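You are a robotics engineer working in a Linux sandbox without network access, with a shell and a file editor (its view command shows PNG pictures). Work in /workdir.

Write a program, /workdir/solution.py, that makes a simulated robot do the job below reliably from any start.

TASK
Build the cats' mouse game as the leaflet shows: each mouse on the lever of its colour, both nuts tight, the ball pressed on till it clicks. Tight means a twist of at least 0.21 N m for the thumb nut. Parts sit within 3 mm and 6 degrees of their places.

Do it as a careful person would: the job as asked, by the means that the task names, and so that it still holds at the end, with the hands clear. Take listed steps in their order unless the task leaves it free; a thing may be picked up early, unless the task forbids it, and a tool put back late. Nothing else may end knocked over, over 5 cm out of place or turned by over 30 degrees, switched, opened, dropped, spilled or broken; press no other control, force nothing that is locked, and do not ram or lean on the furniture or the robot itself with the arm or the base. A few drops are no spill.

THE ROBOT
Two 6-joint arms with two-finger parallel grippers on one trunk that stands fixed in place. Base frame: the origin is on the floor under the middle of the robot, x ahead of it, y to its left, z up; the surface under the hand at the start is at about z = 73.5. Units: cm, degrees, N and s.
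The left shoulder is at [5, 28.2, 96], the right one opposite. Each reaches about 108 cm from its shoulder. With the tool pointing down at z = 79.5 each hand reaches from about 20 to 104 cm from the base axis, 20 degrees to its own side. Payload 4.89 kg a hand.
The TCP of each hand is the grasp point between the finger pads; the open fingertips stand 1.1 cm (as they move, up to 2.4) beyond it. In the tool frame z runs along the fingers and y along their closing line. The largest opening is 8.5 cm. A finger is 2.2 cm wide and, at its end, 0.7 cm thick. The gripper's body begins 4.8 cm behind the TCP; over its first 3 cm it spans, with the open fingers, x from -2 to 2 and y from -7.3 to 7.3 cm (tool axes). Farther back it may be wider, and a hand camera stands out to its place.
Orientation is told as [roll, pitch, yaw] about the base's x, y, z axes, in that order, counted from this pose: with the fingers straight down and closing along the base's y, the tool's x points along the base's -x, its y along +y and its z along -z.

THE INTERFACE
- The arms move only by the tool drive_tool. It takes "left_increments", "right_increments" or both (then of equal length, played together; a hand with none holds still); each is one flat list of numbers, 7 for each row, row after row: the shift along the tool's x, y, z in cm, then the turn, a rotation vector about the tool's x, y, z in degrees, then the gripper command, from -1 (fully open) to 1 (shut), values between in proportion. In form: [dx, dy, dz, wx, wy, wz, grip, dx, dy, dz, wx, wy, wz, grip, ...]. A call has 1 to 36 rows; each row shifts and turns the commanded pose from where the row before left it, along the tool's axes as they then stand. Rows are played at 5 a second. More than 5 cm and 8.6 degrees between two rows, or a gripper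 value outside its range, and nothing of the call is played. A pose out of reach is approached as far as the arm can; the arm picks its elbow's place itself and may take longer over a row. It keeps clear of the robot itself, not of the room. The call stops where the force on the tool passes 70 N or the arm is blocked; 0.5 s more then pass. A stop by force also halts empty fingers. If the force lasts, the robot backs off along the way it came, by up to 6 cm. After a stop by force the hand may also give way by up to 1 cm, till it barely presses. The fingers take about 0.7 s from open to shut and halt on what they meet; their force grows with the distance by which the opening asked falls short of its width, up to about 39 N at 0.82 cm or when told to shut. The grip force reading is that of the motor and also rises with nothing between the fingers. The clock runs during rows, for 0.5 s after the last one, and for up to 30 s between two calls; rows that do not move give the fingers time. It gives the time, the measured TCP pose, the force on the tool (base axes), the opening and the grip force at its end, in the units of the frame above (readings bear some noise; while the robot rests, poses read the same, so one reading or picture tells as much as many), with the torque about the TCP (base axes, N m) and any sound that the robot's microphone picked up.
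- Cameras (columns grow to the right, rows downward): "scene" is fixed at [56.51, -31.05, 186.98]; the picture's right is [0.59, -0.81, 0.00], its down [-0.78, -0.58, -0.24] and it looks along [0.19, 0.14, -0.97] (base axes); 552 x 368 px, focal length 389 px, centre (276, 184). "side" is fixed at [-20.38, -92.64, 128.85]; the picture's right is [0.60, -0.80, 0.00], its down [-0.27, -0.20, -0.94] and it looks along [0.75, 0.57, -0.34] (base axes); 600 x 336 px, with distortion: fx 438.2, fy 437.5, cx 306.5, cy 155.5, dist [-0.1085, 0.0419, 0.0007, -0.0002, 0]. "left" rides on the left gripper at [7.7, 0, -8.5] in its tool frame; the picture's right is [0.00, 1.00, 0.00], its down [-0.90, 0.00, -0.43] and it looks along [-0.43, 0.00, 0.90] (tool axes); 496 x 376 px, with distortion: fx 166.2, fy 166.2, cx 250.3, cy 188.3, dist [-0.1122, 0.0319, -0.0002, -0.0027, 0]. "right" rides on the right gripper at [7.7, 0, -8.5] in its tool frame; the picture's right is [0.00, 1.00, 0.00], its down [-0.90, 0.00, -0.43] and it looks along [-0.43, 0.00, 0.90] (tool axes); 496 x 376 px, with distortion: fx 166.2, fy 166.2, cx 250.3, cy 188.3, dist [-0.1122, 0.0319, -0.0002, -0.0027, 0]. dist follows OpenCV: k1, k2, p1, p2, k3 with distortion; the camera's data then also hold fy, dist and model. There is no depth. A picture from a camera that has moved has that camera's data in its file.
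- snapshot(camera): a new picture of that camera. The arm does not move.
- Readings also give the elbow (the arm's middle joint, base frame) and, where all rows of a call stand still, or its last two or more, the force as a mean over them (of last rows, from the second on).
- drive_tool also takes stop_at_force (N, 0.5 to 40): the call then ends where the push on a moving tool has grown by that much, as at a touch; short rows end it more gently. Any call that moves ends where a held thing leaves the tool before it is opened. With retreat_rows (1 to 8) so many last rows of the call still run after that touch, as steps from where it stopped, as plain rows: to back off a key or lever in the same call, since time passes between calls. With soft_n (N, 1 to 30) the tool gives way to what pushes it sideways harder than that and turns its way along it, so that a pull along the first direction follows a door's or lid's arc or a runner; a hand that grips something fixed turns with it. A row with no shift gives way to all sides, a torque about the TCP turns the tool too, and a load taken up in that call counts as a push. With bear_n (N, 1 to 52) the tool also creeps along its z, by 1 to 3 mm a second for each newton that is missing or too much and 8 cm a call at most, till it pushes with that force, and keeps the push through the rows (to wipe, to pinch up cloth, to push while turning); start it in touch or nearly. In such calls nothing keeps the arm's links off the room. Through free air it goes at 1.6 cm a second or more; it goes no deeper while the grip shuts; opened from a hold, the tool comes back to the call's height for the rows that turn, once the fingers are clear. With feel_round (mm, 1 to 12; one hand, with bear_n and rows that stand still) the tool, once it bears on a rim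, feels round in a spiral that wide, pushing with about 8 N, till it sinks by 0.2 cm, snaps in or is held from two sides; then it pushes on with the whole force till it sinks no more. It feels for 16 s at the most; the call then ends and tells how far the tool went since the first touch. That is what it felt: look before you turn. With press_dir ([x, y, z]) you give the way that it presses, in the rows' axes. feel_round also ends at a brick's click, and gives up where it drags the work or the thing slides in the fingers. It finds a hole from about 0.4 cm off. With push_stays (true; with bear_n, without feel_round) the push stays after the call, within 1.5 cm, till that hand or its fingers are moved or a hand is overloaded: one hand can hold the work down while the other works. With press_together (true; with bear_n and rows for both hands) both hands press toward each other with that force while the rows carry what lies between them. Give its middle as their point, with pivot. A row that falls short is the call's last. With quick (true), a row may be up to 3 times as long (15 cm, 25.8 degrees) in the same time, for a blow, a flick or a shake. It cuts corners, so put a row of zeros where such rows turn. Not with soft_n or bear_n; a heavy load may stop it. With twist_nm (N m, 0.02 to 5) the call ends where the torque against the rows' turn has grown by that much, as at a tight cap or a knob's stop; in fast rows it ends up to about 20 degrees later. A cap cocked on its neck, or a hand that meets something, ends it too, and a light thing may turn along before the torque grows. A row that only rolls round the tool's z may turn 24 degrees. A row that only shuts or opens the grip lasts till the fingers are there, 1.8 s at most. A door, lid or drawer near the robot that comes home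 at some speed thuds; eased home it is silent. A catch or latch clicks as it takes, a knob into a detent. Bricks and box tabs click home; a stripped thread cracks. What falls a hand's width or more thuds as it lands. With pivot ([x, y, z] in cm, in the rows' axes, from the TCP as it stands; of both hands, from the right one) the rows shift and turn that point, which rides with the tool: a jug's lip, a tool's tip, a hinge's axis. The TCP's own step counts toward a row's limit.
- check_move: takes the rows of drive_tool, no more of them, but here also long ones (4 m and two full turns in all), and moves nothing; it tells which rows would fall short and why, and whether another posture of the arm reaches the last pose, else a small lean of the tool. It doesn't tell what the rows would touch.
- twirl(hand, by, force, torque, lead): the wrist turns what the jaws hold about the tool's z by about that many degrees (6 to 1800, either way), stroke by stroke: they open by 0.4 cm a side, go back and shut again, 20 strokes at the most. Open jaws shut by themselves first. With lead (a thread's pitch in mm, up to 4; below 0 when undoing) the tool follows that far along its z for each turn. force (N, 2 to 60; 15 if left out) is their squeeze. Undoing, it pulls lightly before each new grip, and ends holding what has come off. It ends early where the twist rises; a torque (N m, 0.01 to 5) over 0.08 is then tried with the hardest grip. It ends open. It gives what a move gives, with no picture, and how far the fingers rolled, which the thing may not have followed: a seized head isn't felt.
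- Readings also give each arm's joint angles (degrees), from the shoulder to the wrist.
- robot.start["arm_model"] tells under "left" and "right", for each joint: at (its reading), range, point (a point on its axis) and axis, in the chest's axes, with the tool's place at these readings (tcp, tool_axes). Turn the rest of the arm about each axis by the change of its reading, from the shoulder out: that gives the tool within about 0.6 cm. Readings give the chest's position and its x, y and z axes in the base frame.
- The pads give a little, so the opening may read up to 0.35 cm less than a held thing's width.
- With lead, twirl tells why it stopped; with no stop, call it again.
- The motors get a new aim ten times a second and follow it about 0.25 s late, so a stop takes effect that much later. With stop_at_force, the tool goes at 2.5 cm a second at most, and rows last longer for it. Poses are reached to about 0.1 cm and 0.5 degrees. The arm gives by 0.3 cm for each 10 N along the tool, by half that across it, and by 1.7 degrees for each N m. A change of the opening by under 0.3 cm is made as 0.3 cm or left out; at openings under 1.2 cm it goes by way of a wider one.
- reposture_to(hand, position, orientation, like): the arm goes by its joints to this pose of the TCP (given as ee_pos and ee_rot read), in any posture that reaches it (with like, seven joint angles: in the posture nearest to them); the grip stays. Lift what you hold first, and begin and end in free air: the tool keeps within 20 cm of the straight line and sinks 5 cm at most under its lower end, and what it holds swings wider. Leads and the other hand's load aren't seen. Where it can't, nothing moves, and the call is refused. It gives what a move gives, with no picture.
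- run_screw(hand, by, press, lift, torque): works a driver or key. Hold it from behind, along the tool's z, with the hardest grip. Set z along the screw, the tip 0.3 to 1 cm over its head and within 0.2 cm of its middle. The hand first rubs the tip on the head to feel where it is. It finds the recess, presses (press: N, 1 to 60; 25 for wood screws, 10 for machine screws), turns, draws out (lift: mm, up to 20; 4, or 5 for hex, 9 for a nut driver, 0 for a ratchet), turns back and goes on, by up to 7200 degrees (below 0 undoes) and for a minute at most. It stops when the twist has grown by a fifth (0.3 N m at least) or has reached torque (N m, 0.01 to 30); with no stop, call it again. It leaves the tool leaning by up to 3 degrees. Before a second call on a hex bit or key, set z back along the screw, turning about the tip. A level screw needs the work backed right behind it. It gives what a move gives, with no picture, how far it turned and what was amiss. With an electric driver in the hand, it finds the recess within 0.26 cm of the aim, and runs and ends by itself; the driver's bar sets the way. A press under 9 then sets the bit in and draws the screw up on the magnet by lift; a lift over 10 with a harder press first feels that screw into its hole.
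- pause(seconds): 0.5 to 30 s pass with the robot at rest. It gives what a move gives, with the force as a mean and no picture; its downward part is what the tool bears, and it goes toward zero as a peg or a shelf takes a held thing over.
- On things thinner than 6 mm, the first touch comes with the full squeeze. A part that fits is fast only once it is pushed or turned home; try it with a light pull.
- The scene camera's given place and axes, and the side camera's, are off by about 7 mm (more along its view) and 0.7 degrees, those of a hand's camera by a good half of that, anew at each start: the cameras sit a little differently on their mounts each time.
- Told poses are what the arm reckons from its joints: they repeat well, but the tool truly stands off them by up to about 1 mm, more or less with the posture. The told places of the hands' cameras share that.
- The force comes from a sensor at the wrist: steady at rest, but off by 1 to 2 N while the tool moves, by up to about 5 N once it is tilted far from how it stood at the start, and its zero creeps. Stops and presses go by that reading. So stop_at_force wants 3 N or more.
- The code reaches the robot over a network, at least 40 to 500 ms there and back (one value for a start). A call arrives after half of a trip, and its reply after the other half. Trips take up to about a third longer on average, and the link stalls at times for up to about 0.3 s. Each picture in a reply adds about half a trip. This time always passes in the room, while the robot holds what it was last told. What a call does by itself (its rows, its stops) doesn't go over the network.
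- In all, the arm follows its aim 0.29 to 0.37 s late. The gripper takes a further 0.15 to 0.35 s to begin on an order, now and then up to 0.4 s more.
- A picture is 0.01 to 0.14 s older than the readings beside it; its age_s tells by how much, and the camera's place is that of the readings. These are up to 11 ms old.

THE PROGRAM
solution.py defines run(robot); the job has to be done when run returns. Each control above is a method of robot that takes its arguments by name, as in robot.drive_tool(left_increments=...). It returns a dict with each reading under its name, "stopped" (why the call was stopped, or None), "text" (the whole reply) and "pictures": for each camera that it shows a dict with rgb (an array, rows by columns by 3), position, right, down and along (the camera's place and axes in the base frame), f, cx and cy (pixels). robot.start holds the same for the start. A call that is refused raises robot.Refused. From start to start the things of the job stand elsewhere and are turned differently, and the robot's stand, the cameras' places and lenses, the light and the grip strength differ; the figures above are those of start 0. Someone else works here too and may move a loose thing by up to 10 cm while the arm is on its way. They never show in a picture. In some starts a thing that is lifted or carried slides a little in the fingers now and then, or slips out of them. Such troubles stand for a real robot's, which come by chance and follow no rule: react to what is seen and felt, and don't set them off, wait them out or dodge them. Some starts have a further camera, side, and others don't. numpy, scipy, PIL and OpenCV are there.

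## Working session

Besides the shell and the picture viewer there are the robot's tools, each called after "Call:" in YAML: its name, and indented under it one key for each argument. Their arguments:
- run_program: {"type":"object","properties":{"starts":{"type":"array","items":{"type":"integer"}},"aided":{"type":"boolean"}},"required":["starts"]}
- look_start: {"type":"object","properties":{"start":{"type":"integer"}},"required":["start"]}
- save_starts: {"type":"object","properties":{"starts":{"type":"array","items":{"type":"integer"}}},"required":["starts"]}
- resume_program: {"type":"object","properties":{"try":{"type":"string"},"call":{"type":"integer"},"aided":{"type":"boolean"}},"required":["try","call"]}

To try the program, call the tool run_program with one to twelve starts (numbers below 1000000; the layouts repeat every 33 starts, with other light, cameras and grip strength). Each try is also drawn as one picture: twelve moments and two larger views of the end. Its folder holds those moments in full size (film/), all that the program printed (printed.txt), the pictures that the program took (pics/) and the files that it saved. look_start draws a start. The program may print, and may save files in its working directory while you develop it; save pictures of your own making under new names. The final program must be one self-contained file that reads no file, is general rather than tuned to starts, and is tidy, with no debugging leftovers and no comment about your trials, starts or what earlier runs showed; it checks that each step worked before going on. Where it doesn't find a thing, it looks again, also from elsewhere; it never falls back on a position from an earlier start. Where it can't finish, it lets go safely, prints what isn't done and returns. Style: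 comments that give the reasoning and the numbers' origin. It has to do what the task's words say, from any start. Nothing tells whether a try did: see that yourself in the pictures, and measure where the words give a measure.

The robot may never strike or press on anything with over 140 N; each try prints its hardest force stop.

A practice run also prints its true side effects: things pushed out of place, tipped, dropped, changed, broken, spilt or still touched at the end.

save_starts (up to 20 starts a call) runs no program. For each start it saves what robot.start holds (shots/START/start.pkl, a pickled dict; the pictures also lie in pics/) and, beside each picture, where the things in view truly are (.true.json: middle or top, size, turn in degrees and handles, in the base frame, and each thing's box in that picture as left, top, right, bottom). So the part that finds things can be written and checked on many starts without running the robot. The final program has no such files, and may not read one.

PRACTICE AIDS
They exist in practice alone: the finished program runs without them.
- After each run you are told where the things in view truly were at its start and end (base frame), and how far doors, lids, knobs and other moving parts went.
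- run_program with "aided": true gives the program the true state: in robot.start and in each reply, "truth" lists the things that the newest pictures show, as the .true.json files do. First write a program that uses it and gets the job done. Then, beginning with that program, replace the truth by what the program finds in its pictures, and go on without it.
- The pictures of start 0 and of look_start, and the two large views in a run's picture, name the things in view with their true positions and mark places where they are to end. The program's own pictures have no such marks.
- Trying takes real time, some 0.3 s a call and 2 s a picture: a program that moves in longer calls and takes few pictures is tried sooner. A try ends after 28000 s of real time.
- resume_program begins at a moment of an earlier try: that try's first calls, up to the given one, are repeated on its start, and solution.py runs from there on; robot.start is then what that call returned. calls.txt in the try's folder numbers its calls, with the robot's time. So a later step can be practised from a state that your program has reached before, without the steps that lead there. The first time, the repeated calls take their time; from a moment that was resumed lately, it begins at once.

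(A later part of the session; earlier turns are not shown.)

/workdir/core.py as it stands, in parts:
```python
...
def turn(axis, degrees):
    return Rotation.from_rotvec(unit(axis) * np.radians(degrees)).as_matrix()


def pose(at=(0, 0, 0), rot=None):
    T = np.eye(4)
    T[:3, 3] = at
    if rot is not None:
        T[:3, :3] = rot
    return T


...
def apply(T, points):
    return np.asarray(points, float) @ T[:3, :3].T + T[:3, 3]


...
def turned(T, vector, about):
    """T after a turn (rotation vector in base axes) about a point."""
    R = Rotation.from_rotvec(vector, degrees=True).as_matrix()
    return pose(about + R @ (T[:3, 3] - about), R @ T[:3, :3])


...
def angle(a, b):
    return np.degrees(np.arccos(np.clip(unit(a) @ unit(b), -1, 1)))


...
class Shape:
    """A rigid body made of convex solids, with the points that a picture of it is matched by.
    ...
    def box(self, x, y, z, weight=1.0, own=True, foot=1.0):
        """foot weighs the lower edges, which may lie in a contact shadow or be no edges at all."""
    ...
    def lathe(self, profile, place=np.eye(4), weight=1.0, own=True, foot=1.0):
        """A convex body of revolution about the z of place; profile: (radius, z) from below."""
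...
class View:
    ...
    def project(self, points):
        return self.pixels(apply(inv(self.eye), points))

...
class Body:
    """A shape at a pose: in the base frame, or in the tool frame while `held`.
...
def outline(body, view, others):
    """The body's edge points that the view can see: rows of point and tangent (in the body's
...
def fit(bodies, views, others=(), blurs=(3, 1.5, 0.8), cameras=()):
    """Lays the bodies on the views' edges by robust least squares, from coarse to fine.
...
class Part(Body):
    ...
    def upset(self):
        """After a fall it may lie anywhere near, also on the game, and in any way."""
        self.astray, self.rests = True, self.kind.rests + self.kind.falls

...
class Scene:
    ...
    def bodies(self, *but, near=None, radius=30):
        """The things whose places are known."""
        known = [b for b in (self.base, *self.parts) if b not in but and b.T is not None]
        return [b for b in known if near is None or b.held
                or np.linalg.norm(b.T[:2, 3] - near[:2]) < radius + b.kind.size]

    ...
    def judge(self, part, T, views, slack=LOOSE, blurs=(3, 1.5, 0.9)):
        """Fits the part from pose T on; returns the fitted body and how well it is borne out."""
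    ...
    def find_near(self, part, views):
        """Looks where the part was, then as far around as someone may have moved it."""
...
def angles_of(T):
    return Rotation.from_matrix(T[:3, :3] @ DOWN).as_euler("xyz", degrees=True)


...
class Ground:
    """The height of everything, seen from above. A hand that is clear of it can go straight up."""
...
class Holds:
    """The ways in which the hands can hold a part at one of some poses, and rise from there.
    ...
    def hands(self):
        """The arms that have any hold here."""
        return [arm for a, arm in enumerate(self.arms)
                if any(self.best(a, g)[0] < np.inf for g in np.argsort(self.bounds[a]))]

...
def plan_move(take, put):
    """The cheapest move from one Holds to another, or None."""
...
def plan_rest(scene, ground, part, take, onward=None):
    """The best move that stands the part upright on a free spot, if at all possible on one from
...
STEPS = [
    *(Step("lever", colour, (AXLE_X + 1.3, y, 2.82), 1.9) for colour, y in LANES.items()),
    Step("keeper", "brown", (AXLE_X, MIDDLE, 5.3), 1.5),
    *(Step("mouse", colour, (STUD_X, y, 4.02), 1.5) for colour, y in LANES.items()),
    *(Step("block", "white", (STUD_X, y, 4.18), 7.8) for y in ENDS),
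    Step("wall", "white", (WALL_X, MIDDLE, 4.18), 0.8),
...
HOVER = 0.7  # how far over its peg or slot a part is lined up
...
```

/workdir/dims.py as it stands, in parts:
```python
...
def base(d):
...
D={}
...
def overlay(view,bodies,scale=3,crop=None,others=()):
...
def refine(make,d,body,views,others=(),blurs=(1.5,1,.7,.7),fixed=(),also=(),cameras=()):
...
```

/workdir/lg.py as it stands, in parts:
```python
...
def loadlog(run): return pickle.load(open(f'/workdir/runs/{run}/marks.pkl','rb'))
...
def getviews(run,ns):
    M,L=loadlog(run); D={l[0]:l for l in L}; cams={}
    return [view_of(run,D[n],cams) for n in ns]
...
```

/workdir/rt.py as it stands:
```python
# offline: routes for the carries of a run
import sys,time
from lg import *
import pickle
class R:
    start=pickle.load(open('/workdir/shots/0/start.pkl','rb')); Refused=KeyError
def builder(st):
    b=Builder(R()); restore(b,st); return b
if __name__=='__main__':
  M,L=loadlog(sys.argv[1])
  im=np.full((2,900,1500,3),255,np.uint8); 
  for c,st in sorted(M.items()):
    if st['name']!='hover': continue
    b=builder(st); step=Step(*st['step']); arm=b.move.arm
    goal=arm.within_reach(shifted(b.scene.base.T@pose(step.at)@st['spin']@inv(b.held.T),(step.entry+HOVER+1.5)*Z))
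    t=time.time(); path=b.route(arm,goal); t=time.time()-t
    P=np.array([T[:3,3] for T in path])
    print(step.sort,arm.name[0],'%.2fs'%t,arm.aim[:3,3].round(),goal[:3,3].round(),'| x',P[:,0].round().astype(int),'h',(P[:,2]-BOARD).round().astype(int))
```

```bash
cd /workdir; cat > tmp/t9.py <<'E'
import sys; sys.path.insert(0,'/workdir')
from rt import *
run='032_start9'
M,L=loadlog(run); D={l[0]:l for l in L}
for ns in ((149,151),(159,161),(257,259)):
    e=D[ns[-1]]
    b=builder({**e[3]['state'],'arms':[(*v[:3],[v[3]]*9) for v in e[3]['state']['arms']]}); S=b.scene
    part=[p for p in S.parts if p.name=='red lever'][0]; part.upset()
    V=getviews(run,ns)
    tr=[t for t in (e[3]['truth'] or []) if 'red' in str(t.get('name')) and 'lever' in str(t.get('name'))]
    print(ns,'state',None if part.T is None else part.centre,tr and {k:v for k,v in tr[0].items() if k!='boxes'})
    if part.T is None: continue
    t=time.time(); ok=S.find_near(part,V)
    print('  ',ok,'%.1fs'%(time.time()-t),ok and (part.centre,round(part.lean),round(part.merit,2),part.flat),sorted([round(float(f[2]),2) for f in part.log])[::-1][:5])
    if not ok: continue
    step=STEPS[0]
    for hop in range(3):
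        g=Ground(S,part); t=time.time()
        take=Holds(b.arms,part.kind,[part.T],g)
        if not take.hands(): take=Holds(b.arms,part.kind,[part.T],g,daring=True); print('   daring')
        put=Holds(b.arms,part.kind,[S.base.T@pose(step.at)],g,step.entry+HOVER)
        m=plan_move(take,put) if part.lean<5 else None
        if m: print('   direct',m.arm.name,round(m.cost,1)); break
        m=plan_rest(S,g,part,take,put)
        print('  ','%.1fs'%(time.time()-t),[a.name for a in take.hands()],m and (m.arm.name,round(m.cost,1),m.width,angles_of(m.start@m.grip).round(),'->',m.goal[:3,3].round(),m.goal[:3,2].round(1),angles_of(m.goal@m.grip).round(),bool(m.then)))
        if not m: break
        part.T=(m.then or m).goal
E
python3 tmp/t9.py; grep -E "SETBACK|DROP|plan |holds|take|width" runs/032_start9/log.txt | cut -c1-170 | sed -n 1,60p
```

```text
(149, 151) state [79.53 19.47 76.05] {'name': 'red lever', 'centre': [79.5, 19.6, 76.0], 'size': [4.2, 16.6, 2.7], 'yaw': 72.0, 'tilt': 112, 'foot_top_z': [72.8, 79.3]}
   True 3.9s (array([79.59, 19.59, 76.06]), 120, np.float64(0.61), False) [0.61, 0.5, 0.47, 0.39, 0.39]
   daring
   7.3s ['left'] ('left', np.float64(10.1), np.float64(1.05), array([-31.,  14., -10.]), '->', array([73., 24., 85.]), array([-0.4, -0.6,  0.7]), array([ 47.,  18., 162.]), True)
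   direct right 1.1
(159, 161) state [81.8  20.03 76.06] {'name': 'red lever', 'centre': [79.5, 19.6, 76.0], 'size': [4.2, 16.6, 2.7], 'yaw': 74.0, 'tilt': 115, 'foot_top_z': [72.8, 79.2]}
   True 4.0s (array([79.64, 19.63, 75.6 ]), 122, np.float64(0.66), False) [0.66, 0.52, 0.52, 0.5, 0.48]
   daring
   4.9s ['left'] ('left', np.float64(10.3), np.float64(1.05), array([-33.,  12., -11.]), '->', array([73., 24., 85.]), array([-0.4, -0.6,  0.7]), array([ 47.,  18., 162.]), True)
   direct right 1.1
(257, 259) state [83.76 20.07 75.71] {'name': 'red lever', 'centre': [82.0, 18.9, 75.6], 'size': [4.2, 16.6, 2.7], 'yaw': 76.0, 'tilt': 132, 'foot_top_z': [73.0, 78.3]}
   True 4.0s (array([82.13, 18.97, 75.68]), 96, np.float64(0.66), False) [0.66, 0.66, 0.65, 0.64, 0.54]
   5.2s ['left', 'right'] ('right', np.float64(5.2), np.float64(1.05), array([ -7., -28.,  -9.]), '->', array([74., 24., 85.]), array([0. , 0.7, 0.7]), array([45.,  0.,  0.]), True)
   direct left 0.2
[48] holds pink ball [ 68.81 -20.18  76.25] [-20.03 -17.06   1.86] merit 0.57 lean 75 flat True
[51] take pink ball right angles [ 0.35 25.1  12.6 ] shift [-0.01  0.01 -0.01] 0.2deg merit 0.98
[54]    width 3.6 4.0 off [-0.   -0.    0.02] [-0.2   0.1   0.09] F [-0.7  0.6  1.1] None
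[63] holds white block [74.46 14.78 77.16] [-14.31  17.89   2.77] merit 0.93 lean 0 flat True
[66] take white block left angles [-0.09 -0.11 -0.01] shift [0.   0.   0.02] 0.1deg merit 0.92
[69]    width 5.59 5.6 off [-0.04  0.03 -0.02] [ 0.19 -0.11 -0.09] F [ 0.  -0.1  0.9] None
[78] holds cheese lid [72.19 -3.65 75.  ] [-16.62  -0.54   0.61] merit 0.92 lean 0 flat True
[81] take cheese lid right angles [-0.03  0.03 89.92] shift [-0.03 -0.01  0.01] 0.1deg merit 0.93
[84]    width 5.59 5.6 off [-0.06  0.05  0.  ] [-0.07  0.13  0.18] F [-0.5  0.   0.3] None
[95] take beech base right angles [-0.2  -0.2  -0.03] shift [-0.    0.03  0.02] 0.1deg merit 0.86
[98]    width 2.76 2.75 off [ 0.03  0.03 -0.01] [ 0.2  -0.1   0.03] F [-0.5  1.1  0.4] None
[110] holds red lever [91.35 43.73 75.41] [13.5  46.97  1.02] merit 0.72 lean 11 flat False
[110] plan red lever [91.35 43.73 75.41] merit 0.72 lean 11 flat False None
[113] take red lever left angles [-10.64  -2.59 -12.  ] shift [0.02 0.01 0.03] 0.4deg merit 0.89
[116]    width 1.99 2.0 off [0.1  0.01 0.07] [-0.17  0.07 -0.21] F [ 0.4 -0.2  0.2] None
[124] holds red lever [83.94 28.9  75.7 ] [ 6.14 32.11  1.29] merit 0.84 lean 0 flat True
[124] plan red lever [83.94 28.9  75.7 ] merit 0.84 lean 0 flat True 0.2
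[127] take red lever left angles [ 0.16 -0.17  0.36] shift [0.   0.01 0.01] 0.2deg merit 0.94
[130]    width 1.99 2.0 off [ 0.   -0.07 -0.06] [ 0.14  0.13 -0.06] F [ 1.1 -0.2  0.7] None
[133] DROP red lever [78.14  8.89 85.39] on base [ 0.43 12.06 10.96] 11 15
[133] SETBACK the red lever is not in the fingers
[151] holds red lever [79.59 19.59 76.06] [ 1.85 22.67  1.63] merit 0.61 lean 120 flat False
[161] holds red lever [79.67 19.61 75.54] [ 1.93 22.7   1.11] merit 0.65 lean 122 flat False
[205] holds red lever [79.66 18.5  76.54] [ 2.01 21.63  2.08] merit 0.51 lean 61 flat False
[249] holds red lever [82.29 20.36 75.71] [ 4.64 23.49  1.27] merit 0.72 lean 131 flat False
[259] holds red lever [81.99 18.65 75.7 ] [ 4.35 21.78  1.26] merit 0.57 lean 0 flat True
[259] plan red lever [81.99 18.65 75.7 ] merit 0.57 lean 0 flat True None
[262] take red lever left angles [  0.25  -0.21 -13.92] shift [-0.02 -0.05  0.03] 0.3deg merit 0.56
[265]    width 2.21 2.0 off [ 0.    0.05 -0.01] [-0.15  0.09  0.02] F [0.3 0.  0.8] None
[267] SETBACK the red lever is not in the fingers
[336] SETBACK the red lever was not found
[430] SETBACK the red lever was not found
[524] SETBACK the red lever was not found
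[618] SETBACK the red lever was not found
[712] SETBACK the red lever was not found
[806] SETBACK the red lever was not found
```

```bash
cd /workdir; cat > tmp/t10.py <<'E'
import sys; sys.path.insert(0,'/workdir')
from rt import *
run='032_start9'
M,L=loadlog(run); D={l[0]:l for l in L}
ns=(257,259); e=D[259]
b=builder({**e[3]['state'],'arms':[(*v[:3],[v[3]]*9) for v in e[3]['state']['arms']]}); S=b.scene
part=[p for p in S.parts if p.name=='red lever'][0]; part.upset()
V=getviews(run,ns); S.find_near(part,V)
fs=sorted(part.log,key=lambda f:-f[2])[:6]
rows=[]
for v in V:
    row=[]
    for f in fs[:4]:
        body=f[1]; im=cv2.resize(v.rgb,None,fx=3,fy=3,interpolation=cv2.INTER_CUBIC)
        r=outline(body,v,S.bodies(part)); px=v.project(apply(body.T,r[:,:3]))*3+1
        for p in px: cv2.circle(im,tuple(p.astype(int)),1,(0,255,0),-1)
        c=(v.project(part.centre)*3).astype(int); im=np.pad(im,((300,300),(300,300),(0,0)))
        row.append(im[c[1]+300-250:c[1]+300+250,c[0]+300-220:c[0]+300+220])
    rows.append(np.hstack(row))
cv2.imwrite('tmp/a.png',np.vstack(rows)[:,:,::-1])
for f in fs: T=f[1].T; print(round(f[2],2),round(f[1].support,2),round(f[1].fill,2),apply(T,part.kind.middle),round(angle(T[:3,2],Z)),T[:3,2],T[:3,0],apply(T,part.shape.cloud)[:,2].min())
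E
python3 tmp/t10.py
```

```text
0.66 0.66 0.55 [82.13 18.97 75.68] 96 [ 0.21  0.97 -0.11] [ 0.98 -0.21 -0.03] 73.71098998987125
0.66 0.66 0.54 [82.21 18.86 76.09] 94 [ 0.2   0.98 -0.07] [ 0.98 -0.2  -0.06] 74.15402928712432
0.65 0.65 0.51 [82.06 18.85 75.35] 141 [ 0.12  0.62 -0.77] [ 0.98 -0.22 -0.03] 73.97101247301171
0.64 0.64 0.52 [82.08 18.82 75.17] 152 [ 0.07  0.47 -0.88] [ 0.98 -0.22 -0.04] 73.64540631741527
0.54 0.56 0.48 [82.37 18.74 75.22] 11 [-0.05 -0.18  0.98] [ 0.97 -0.24  0.01] 73.69747843617209
0.53 0.53 0.52 [81.86 18.84 75.08] 155 [ 0.1   0.42 -0.9 ] [ 0.98 -0.22  0.  ] 73.79962240610205
```

View /workdir/tmp/a.png

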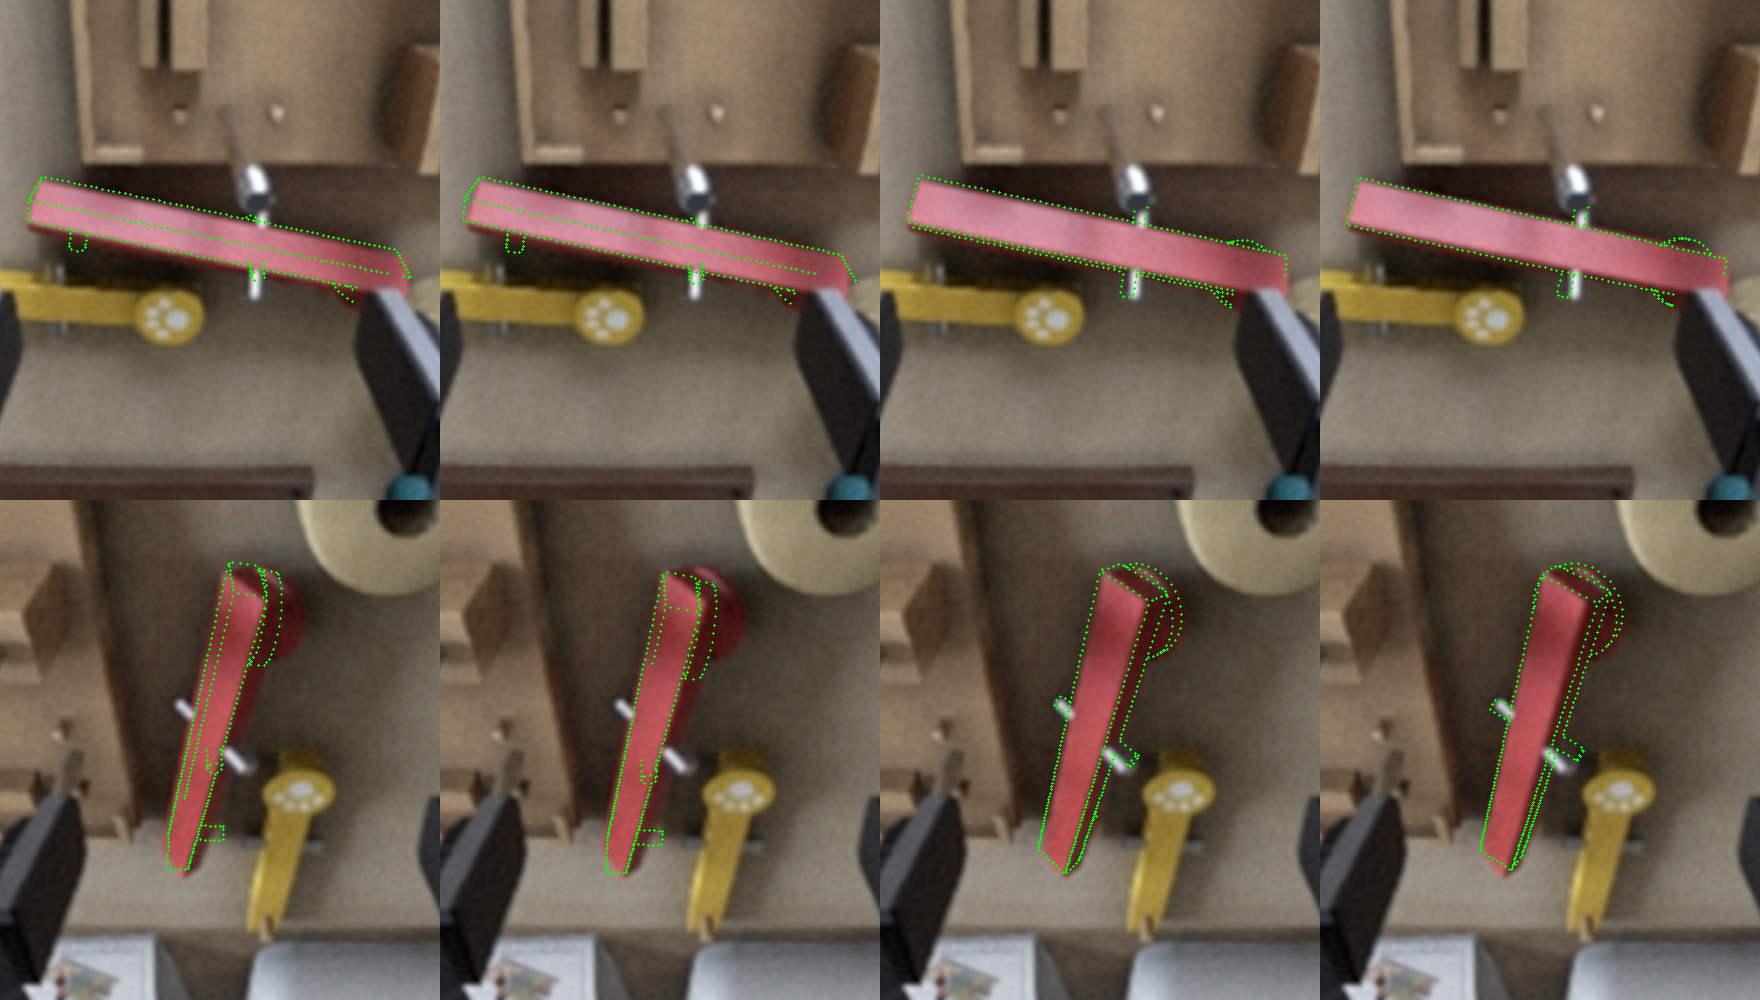

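```bash
cd /workdir; cat > tmp/t11.py <<'E'
import sys; sys.path.insert(0,'/workdir')
from rt import *
run='032_start9'
M,L=loadlog(run); D={l[0]:l for l in L}
for ns in ((149,151),(159,161),(203,205),(247,249),(257,259)):
    e=D[ns[-1]]
    b=builder({**e[3]['state'],'arms':[(*v[:3],[v[3]]*9) for v in e[3]['state']['arms']]}); S=b.scene
    part=[p for p in S.parts if p.name=='red lever'][0]; part.upset()
    tr=[t for t in (e[3]['truth'] or []) if 'red lever' in str(t.get('name'))]
    print(ns,tr and (tr[0]['centre'],tr[0]['tilt']))
    V=getviews(run,ns); S.find_near(part,V)
    fs=sorted(part.log,key=lambda f:-f[2])[:4]
    for f in fs:
        T=f[1].T; out=[(round(float(f[2]),2),round(angle(T[:3,2],Z)))]
        for k in range(3):
            body,m=S.judge(part,T,V,blurs=(4,2.5,1.5,0.9)); T=body.T; out.append((round(float(m),2),round(angle(T[:3,2],Z))))
        res=[]
        for d in (-30,-15,15,30):
            body,m=S.judge(part,turned(f[1].T,d*f[1].T[:3,0],apply(f[1].T,(0,0,0.5))),V); res.append((round(float(m),2),round(angle(body.T[:3,2],Z))))
        print('   ',out,'|',res)
E
python3 tmp/t11.py
```

```text
(149, 151) ([79.5, 19.6, 76.0], 112)
    [(0.61, 120), (0.56, 119), (0.58, 119), (0.55, 119)] | [(0.63, 130), (0.63, 129), (0.6, 118), (0.35, 86)]
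    [(0.5, 133), (0.5, 130), (0.48, 130), (0.41, 132)] | [(0.33, 112), (0.36, 117), (0.51, 133), (0.48, 136)]
    [(0.47, 133), (0.58, 130), (0.57, 129), (0.4, 120)] | [(0.39, 136), (0.5, 135), (0.43, 117), (0.41, 109)]
    [(0.39, 134), (0.49, 130), (0.44, 134), (0.46, 137)] | [(0.33, 115), (0.31, 121), (0.46, 135), (0.4, 139)]
(159, 161) ([79.5, 19.6, 76.0], 115)
    [(0.66, 122), (0.77, 116), (0.78, 117), (0.78, 117)] | [(0.72, 125), (0.67, 122), (0.78, 117), (0.48, 92)]
    [(0.52, 120), (0.56, 119), (0.54, 116), (0.57, 120)] | [(0.32, 104), (0.57, 119), (0.52, 125), (0.51, 126)]
    [(0.52, 114), (0.47, 112), (0.64, 115), (0.78, 116)] | [(0.71, 125), (0.76, 116), (0.38, 96), (0.4, 69)]
    [(0.5, 115), (0.78, 117), (0.78, 117), (0.78, 117)] | [(0.72, 125), (0.76, 117), (0.57, 117), (0.39, 99)]
(203, 205) ([79.5, 19.7, 75.8], 123)
    [(0.63, 120), (0.64, 120), (0.64, 120), (0.63, 120)] | [(0.52, 100), (0.57, 114), (0.63, 120), (0.6, 128)]
    [(0.6, 123), (0.58, 121), (0.54, 117), (0.57, 108)] | [(0.61, 132), (0.62, 129), (0.57, 108), (0.57, 100)]
    [(0.56, 80), (0.53, 79), (0.54, 79), (0.53, 79)] | [(0.37, 54), (0.41, 72), (0.54, 82), (0.47, 101)]
    [(0.51, 60), (0.55, 59), (0.58, 61), (0.58, 60)] | [(0.47, 31), (0.53, 60), (0.61, 62), (0.57, 66)]
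(247, 249) ([82.2, 20.3, 75.6], 132)
    [(0.73, 133), (0.77, 126), (0.72, 127), (0.73, 127)] | [(0.75, 134), (0.75, 134), (0.59, 115), (0.44, 95)]
    [(0.72, 131), (0.7, 129), (0.71, 128), (0.67, 128)] | [(0.75, 134), (0.75, 134), (0.58, 116), (0.45, 95)]
    [(0.67, 128), (0.68, 127), (0.68, 128), (0.68, 127)] | [(0.52, 95), (0.67, 129), (0.67, 134), (0.69, 135)]
    [(0.52, 21), (0.49, 24), (0.45, 27), (0.45, 29)] | [(0.5, 44), (0.44, 31), (0.47, 20), (0.43, 4)]
(257, 259) ([82.0, 18.9, 75.6], 132)
    [(0.66, 96), (0.66, 96), (0.66, 95), (0.66, 95)] | [(0.63, 139), (0.53, 106), (0.67, 94), (0.5, 74)]
    [(0.66, 94), (0.67, 95), (0.66, 95), (0.66, 95)] | [(0.46, 136), (0.64, 99), (0.66, 89), (0.5, 70)]
    [(0.65, 141), (0.65, 140), (0.65, 140), (0.65, 140)] | [(0.64, 140), (0.64, 141), (0.64, 139), (0.62, 137)]
    [(0.64, 152), (0.65, 140), (0.65, 140), (0.65, 140)] | [(0.66, 141), (0.65, 141), (0.65, 140), (0.63, 139)]
```

```bash
cd /workdir; cat dims.py | head -70
```

```text
from core import *
def upright(x,y,z=0): return pose((x,y,z))
def base(d):
    s=Shape()
    s.box((-d['px'],d['px']),(-d['py'],d['py']),(0,d['pz']),foot=0.3)
    c=d['mid']
    spans=[(c+k*5-d['bw'],c+k*5+d['bw']) for k in(-1,0,1)]+[(c+d['e0'],c+d['e1']),(c-d['e1'],c-d['e0'])]
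    for y in spans:
        for x in((d['bx']-d['bo'],d['bx']-d['bi']),(d['bx']+d['bi'],d['bx']+d['bo'])): s.box(x,y,(1.2,d['bz']),foot=0)
    for k in(-1,1):
        s.lathe([(d['kr'],4.4),(d['kr'],d['kz'])],upright(d['bx'],c+k*d['ky']),foot=0)
        s.lathe([(d['sr'],1.2),(d['sr'],d['sz'])],upright(d['sx'],c+k*d['sy']),foot=0)
        s.lathe([(d['tr'],d['sz']),(d['tr'],d['tz'])],upright(d['sx'],c+k*d['sy']),foot=0)
        for j in(-1,1): s.lathe([(d['dr'],1.2),(d['dr'],d['dz'])],upright(d['sx']+j*d['dx'],c+k*d['sy']),foot=0)
        s.box((d['w1'],d['w2']),sorted((c+k*d['wy0'],c+k*d['wy1'])),(1.2,d['wz']),foot=0)
    s.box((d['r0'],d['r1']),(c-d['ry'],c+d['ry']),(1.2,d['rz']),foot=0)
    s.box((d['w0'],d['w1']),(c-d['wy'],c+d['wy']),(1.2,d['wz']),foot=0)
    s.box((d['w2'],d['w3']),(c-d['wy1'],c+d['wy1']),(1.2,d['wz']),foot=0)
    s.lathe([(d['Pr'],1.2),(d['Pr'],d['Pz'])],upright(d['Px'],d['Py']),foot=0)
    s.lathe([(d['Qr'],d['Pz']),(d['Qr'],d['Qz'])],upright(d['Px'],d['Py']),foot=0)
    return s
D={}
D['base']=dict(px=10,py=18,pz=1.2,mid=4.4,bw=1.4,e0=8.6,e1=12.5,bx=-3,bo=1.2,bi=.45,bz=4.4,kr=.4,kz=6.0,ky=11.2,sr=.3,sz=8,tr=.4,tz=9.5,sx=4.5,sy=11.2,dr=.25,dz=2.2,dx=1.8,
 w0=7.1,w1=7.6,w2=9.5,w3=10,wy=9.5,wy0=12.6,wy1=13.1,wz=2.2,r0=5.4,r1=6.6,ry=9.5,rz=2.7,Pr=.7,Pz=17.5,Px=-2,Py=-14,Qr=.4,Qz=18.8)
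def lid(d):
    s=Shape().box((-d['x'],d['x']),(-d['y'],d['y']),(0,d['z']),foot=.3)
    for y in(-7.5,-2.5,2.5,7.5): s.hole((0,y*d['pitch']/5,d['z']),d['R'])
    for y in(-1,1): s.hole((0,y*d['hy'],d['z']),d['r'])
    return s
D['lid']=dict(x=2.8,y=12.8,z=1.2,R=1.8,r=.5,hy=11.2,pitch=5)
def overlay(view,bodies,scale=3,crop=None,others=()):
    im=cv2.resize(view.rgb[:,:,::-1],None,fx=scale,fy=scale,interpolation=cv2.INTER_CUBIC)
    im=np.ascontiguousarray(np.clip(im*(215./np.percentile(view.rgb,98)),0,255).astype(np.uint8)); allp=[]
    for b in bodies:
        rows=outline(b,view,[*bodies,*others]); uv=view.project(apply(b.pose_in(view),rows[:,:3])); allp.append(uv)
        for p in (uv+.5)*scale-.5: cv2.circle(im,(int(p[0]*16),int(p[1]*16)),12,(255,0,255),-1,cv2.LINE_AA,4)
    if crop is None: return im
    if isinstance(crop,int):
        a=np.vstack(allp)
        if not len(a): return im[:10,:10]
        crop=(*np.maximum(a.min(0)-crop,0),*(a.max(0)+crop))
    x0,y0,x1,y1=[int(v*scale) for v in crop]; return im[y0:y1,x0:x1]
def refine(make,d,body,views,others=(),blurs=(1.5,1,.7,.7),fixed=(),also=(),cameras=()):
    for blur in blurs:
        body.shape=make(d); fit([body,*also],views,others,(blur,),cameras)
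        names=[k for k in d if k not in fixed]; s0=body.shape
        # index rows through the weight-free copies
        Js=[];rs=[];ws=[]
        alt=[]
        for k in names:
            e=dict(d);e[k]+=1e-5; s=make(e)
            if s.edges.shape!=s0.edges.shape or s.skin.shape!=s0.skin.shape: e[k]-=2e-5; s=make(e); sg=-1
            else: sg=1
            alt.append(sg*np.r_[s.edges[:,:3]-s0.edges[:,:3],s.skin[:,:3]-s0.skin[:,:3]]/1e-5)
        alt=np.array(alt)
        from scipy.spatial import cKDTree
        tree=cKDTree(np.r_[s0.edges[:,:3],s0.skin[:,:3]])
        for v in views:
            rows=outline(body,v,[*also,*others])
            if len(rows)<4: continue
            t=Trace(body,v,rows,np.ceil(2*blur+1)); gap,w,pts,slope=t.residuals(blur); T=body.pose_in(v)
            idx=tree.query(rows[:,:3])[1]
            J=np.einsum('kni,ni->nk',alt[:,idx],slope@T[:3,:3])
            Js.append(np.c_[J,slope,np.radians(np.cross(pts-T[:3,3],slope))]);rs.append(gap);ws.append(w)
        J=np.vstack(Js);r=np.concatenate(rs);w=np.concatenate(ws)
        N=(J.T*w)@J+np.diag(np.r_[np.full(len(names),1/.3**2),body.slack**-2.]); x=np.linalg.solve(N,(J.T*w)@r); sd=np.sqrt(np.diag(np.linalg.inv(N)))
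        for k,dx in zip(names,x): d[k]+=1.3*dx
    body.shape=make(d)
    print(' '.join(f'{k}={d[k]:.2f}'+('?' if s>.03 else '') for k,s in zip(names,sd)),'| rms',round(np.sqrt(np.average(r*r,weights=w)),2),'sup',round(body.support,2),np.round(body.T[:3,3],2),round(heading(body.T),2),round(angle(body.T[:3,2],Z),1))
def lever(d):
```

```bash
cd /workdir; cat > tmp/t12.py <<'E'
import sys; sys.path.insert(0,'/workdir')
from rt import *
from dims import refine, overlay
run='032_start9'
M,L=loadlog(run); D={l[0]:l for l in L}
def lever(d):
    s=Shape().box((d['x0'],d['x1']),(-d['w'],d['w']),(d['z0'],1.03),foot=1)
    s.lathe([(d['R'],d['d0']),(d['R'],d['d1'])],pose((d['dx'],0,0)))
    s.lathe([(0.36,1.03),(0.36,2.55)],pose((6.2,0,0)),own=False,foot=0)
    return s.lathe([(d['ar'],-d['al']),(d['ar'],d['al'])],pose((-1.3,0,d['az']),turn(X,90)),own=False)
rows=[]
for ns,target in (((149,151,159,161),116),((247,249),133),((257,259),140)):
    e=D[ns[-1]]
    b=builder({**e[3]['state'],'arms':[(*v[:3],[v[3]]*9) for v in e[3]['state']['arms']]}); S=b.scene
    part=[p for p in S.parts if p.name=='red lever'][0]; part.upset()
    V=getviews(run,ns[-2:]); S.find_near(part,V)
    f=max((f for f in part.log if angle(f[1].T[:3,2],Z)>110),key=lambda f:f[2])
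    body,m=S.judge(part,f[1].T,V); 
    d=dict(x0=-8.05,x1=8.22,w=1,z0=0,R=1.57,d0=1.03,d1=1.53,dx=-6.68,ar=.27,al=2.05,az=.65)
    body.slack=np.array((1,1,1,15,15,15.))
    refine(lever,d,body,V,S.bodies(part),blurs=(3,2,2,1.5,1.5,1,.8,.8))
    for v in V: rows.append(overlay(v,[body],4,12,S.bodies(part)))
H=max(r.shape[0] for r in rows); W=max(r.shape[1] for r in rows)
rows=[np.pad(r,((0,H-r.shape[0]),(0,W-r.shape[1]),(0,0))) for r in rows]
cv2.imwrite('tmp/a.png',np.vstack([np.hstack(rows[0::2]),np.hstack(rows[1::2])]))
E
python3 tmp/t12.py
```

```text
x0=-8.06? x1=8.21? w=0.97? z0=0.01? R=1.60? d0=1.18? d1=1.26? dx=-6.73? ar=0.32 al=1.67? az=0.47? | rms 0.36 sup 0.87 [79.59 18.56 76.49] -5.13 117.9
x0=-7.97? x1=8.26? w=0.94 z0=-0.06 R=1.61? d0=1.47? d1=1.41? dx=-6.61? ar=0.01 al=1.83? az=-0.06 | rms 0.43 sup 0.83 [82.16 19.42 76.53] -4.3 135.7
x0=-8.12? x1=8.10? w=0.85 z0=-0.36? R=1.53 d0=1.64? d1=1.64? dx=-6.52? ar=0.00 al=2.27? az=0.05? | rms 0.45 sup 0.82 [82.   18.18 76.27] -12.47 143.2
```

View /workdir/tmp/a.png

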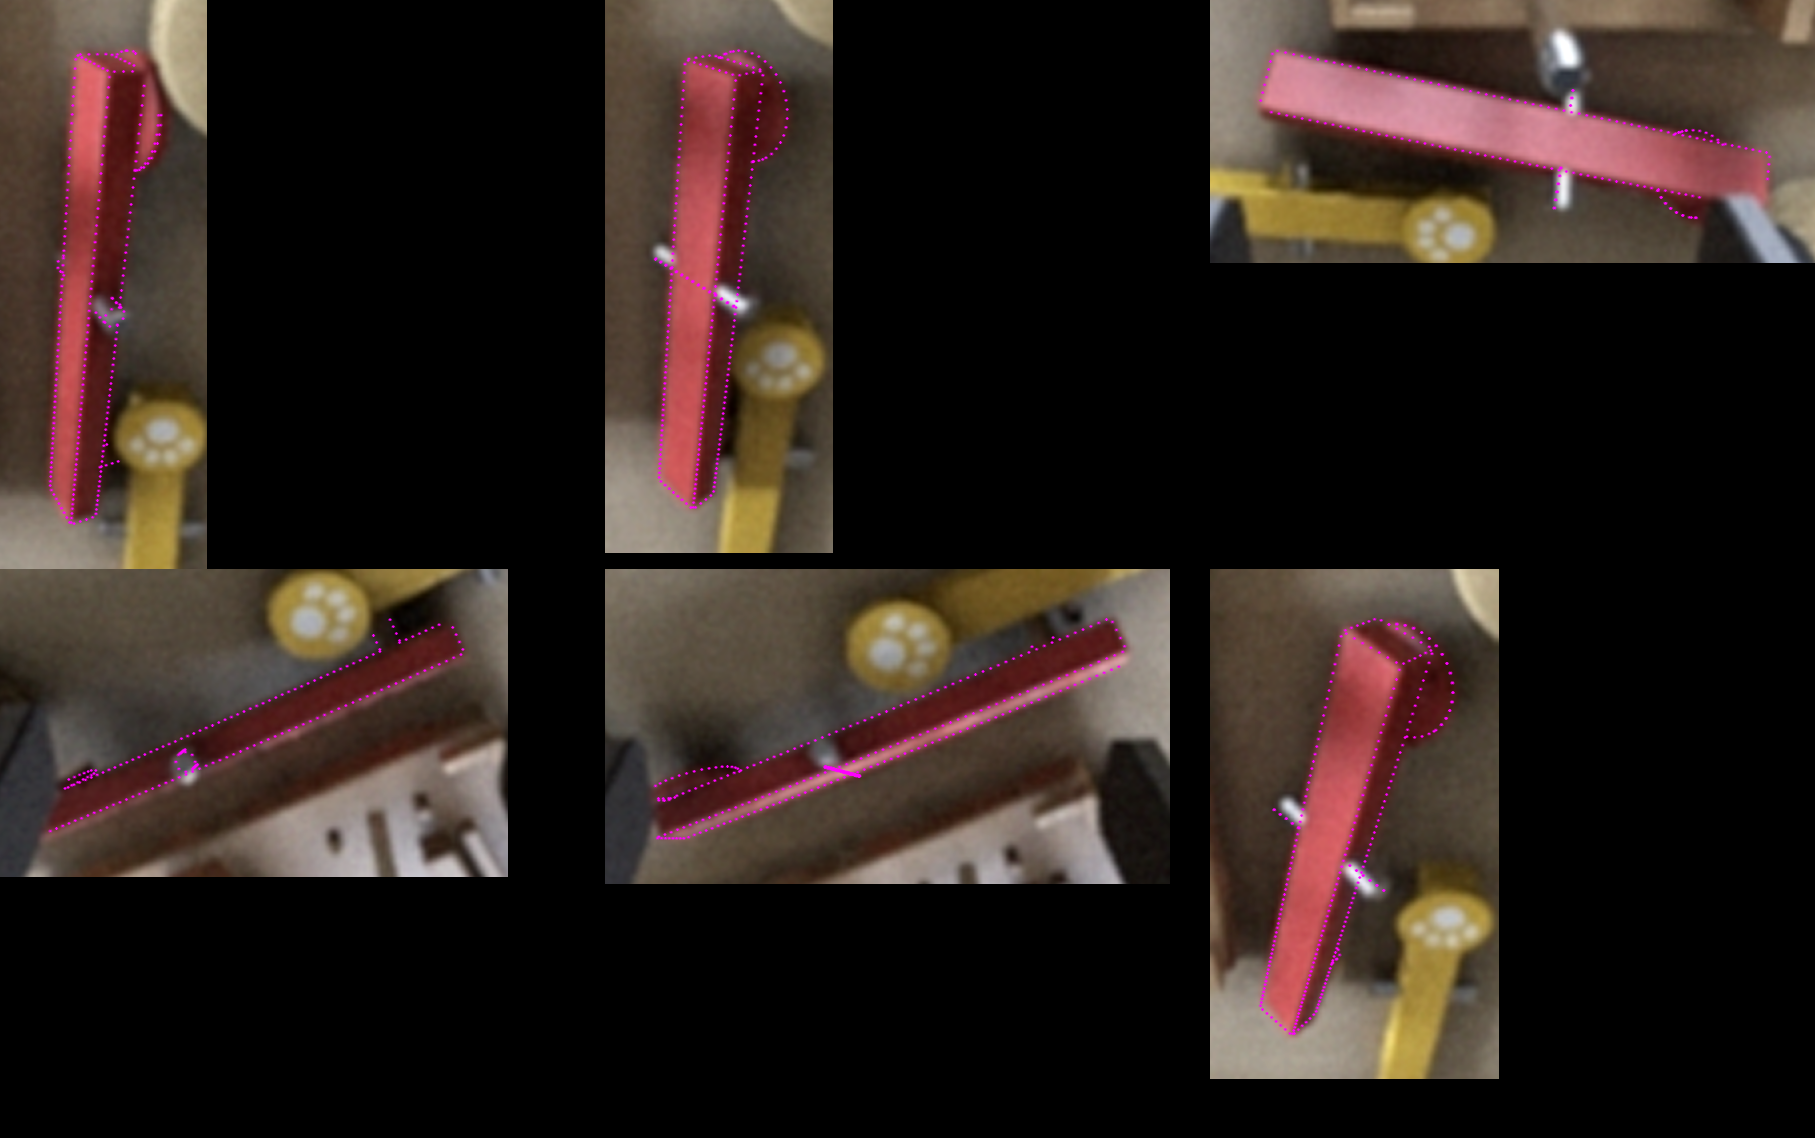

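```bash
cd /workdir; cat > tmp/t13.py <<'E'
import sys; sys.path.insert(0,'/workdir')
from rt import *
from dims import refine, overlay
run='032_start9'
M,L=loadlog(run); D={l[0]:l for l in L}
def lever(z0,az,d1):
    s=Shape().box((-8.05,8.22),(-1,1),(z0,1.03),foot=1)
    s.lathe([(1.57,1.03),(1.57,d1)],pose((-6.68,0,0)))
    s.lathe([(0.36,1.03),(0.36,2.55)],pose((6.2,0,0)),own=False,foot=0)
    return s.lathe([(.27,-2.05),(.27,2.05)],pose((-1.3,0,az),turn(X,90)),own=False)
sets=[]
for ns,target in (((149,151),112),((159,161),115),((203,205),123),((247,249),132),((257,259),132)):
    e=D[ns[-1]]
    b=builder({**e[3]['state'],'arms':[(*v[:3],[v[3]]*9) for v in e[3]['state']['arms']]}); S=b.scene
    part=[p for p in S.parts if p.name=='red lever'][0]; part.upset()
    V=getviews(run,ns[-2:]); S.find_near(part,V)
    f=max((f for f in part.log if angle(f[1].T[:3,2],Z)>110),key=lambda f:f[2])
    T=f[1].T; c=apply(T,(0,0,.5))
    T=min((turned(T,d*T[:3,0],c) for d in range(-30,31)),key=lambda T:abs(angle(T[:3,2],Z)-target))
    sets.append((S,part,V,T,target))
rng=np.random.default_rng(0); J=rng.normal(size=(6,3))*(0,.15,.15); J[0]=0
for z0,az,d1 in ((0,.65,1.53),(0,.5,1.53),(-.15,.45,1.53),(-.15,.25,1.53),(-.3,.4,1.53),(-.3,.1,1.53),(-.15,.45,1.7),(-.45,.3,1.53)):
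    sh=lever(z0,az,d1); out=[]
    for S,part,V,T,target in sets:
        best=None
        for j in J:
            body=Body(sh,T@pose(j),(1,1,1,8,8,8)); fit([body],V,S.bodies(part,near=T[:3,3],radius=12),(2,1.5,.9))
            if best is None or body.support>best.support: best=body
        out.append((round(float(best.support),2),round(angle(best.T[:3,2],Z))-target))
    print(z0,az,d1,round(np.mean([o[0] for o in out]),3),out,flush=True)
E
python3 tmp/t13.py
```

```text
0 0.65 1.53 0.742 [(0.71, 5), (0.82, 2), (0.64, -3), (0.81, 2), (0.73, 1)]
0 0.5 1.53 0.756 [(0.72, 8), (0.86, 3), (0.62, -2), (0.83, 2), (0.75, 0)]
-0.15 0.45 1.53 0.724 [(0.74, 5), (0.77, 3), (0.59, 4), (0.83, 0), (0.69, 5)]
-0.15 0.25 1.53 0.726 [(0.71, 5), (0.74, 5), (0.59, 1), (0.85, 0), (0.74, 1)]
-0.3 0.4 1.53 0.7 [(0.79, 6), (0.74, 4), (0.6, -1), (0.73, -3), (0.64, 8)]
-0.3 0.1 1.53 0.71 [(0.75, 7), (0.73, 2), (0.62, -2), (0.77, -2), (0.68, 3)]
-0.15 0.45 1.7 0.718 [(0.74, 5), (0.77, 3), (0.6, 3), (0.8, 0), (0.68, 5)]
-0.45 0.3 1.53 0.65 [(0.68, 6), (0.75, 2), (0.55, -11), (0.67, -6), (0.6, 12)]
```

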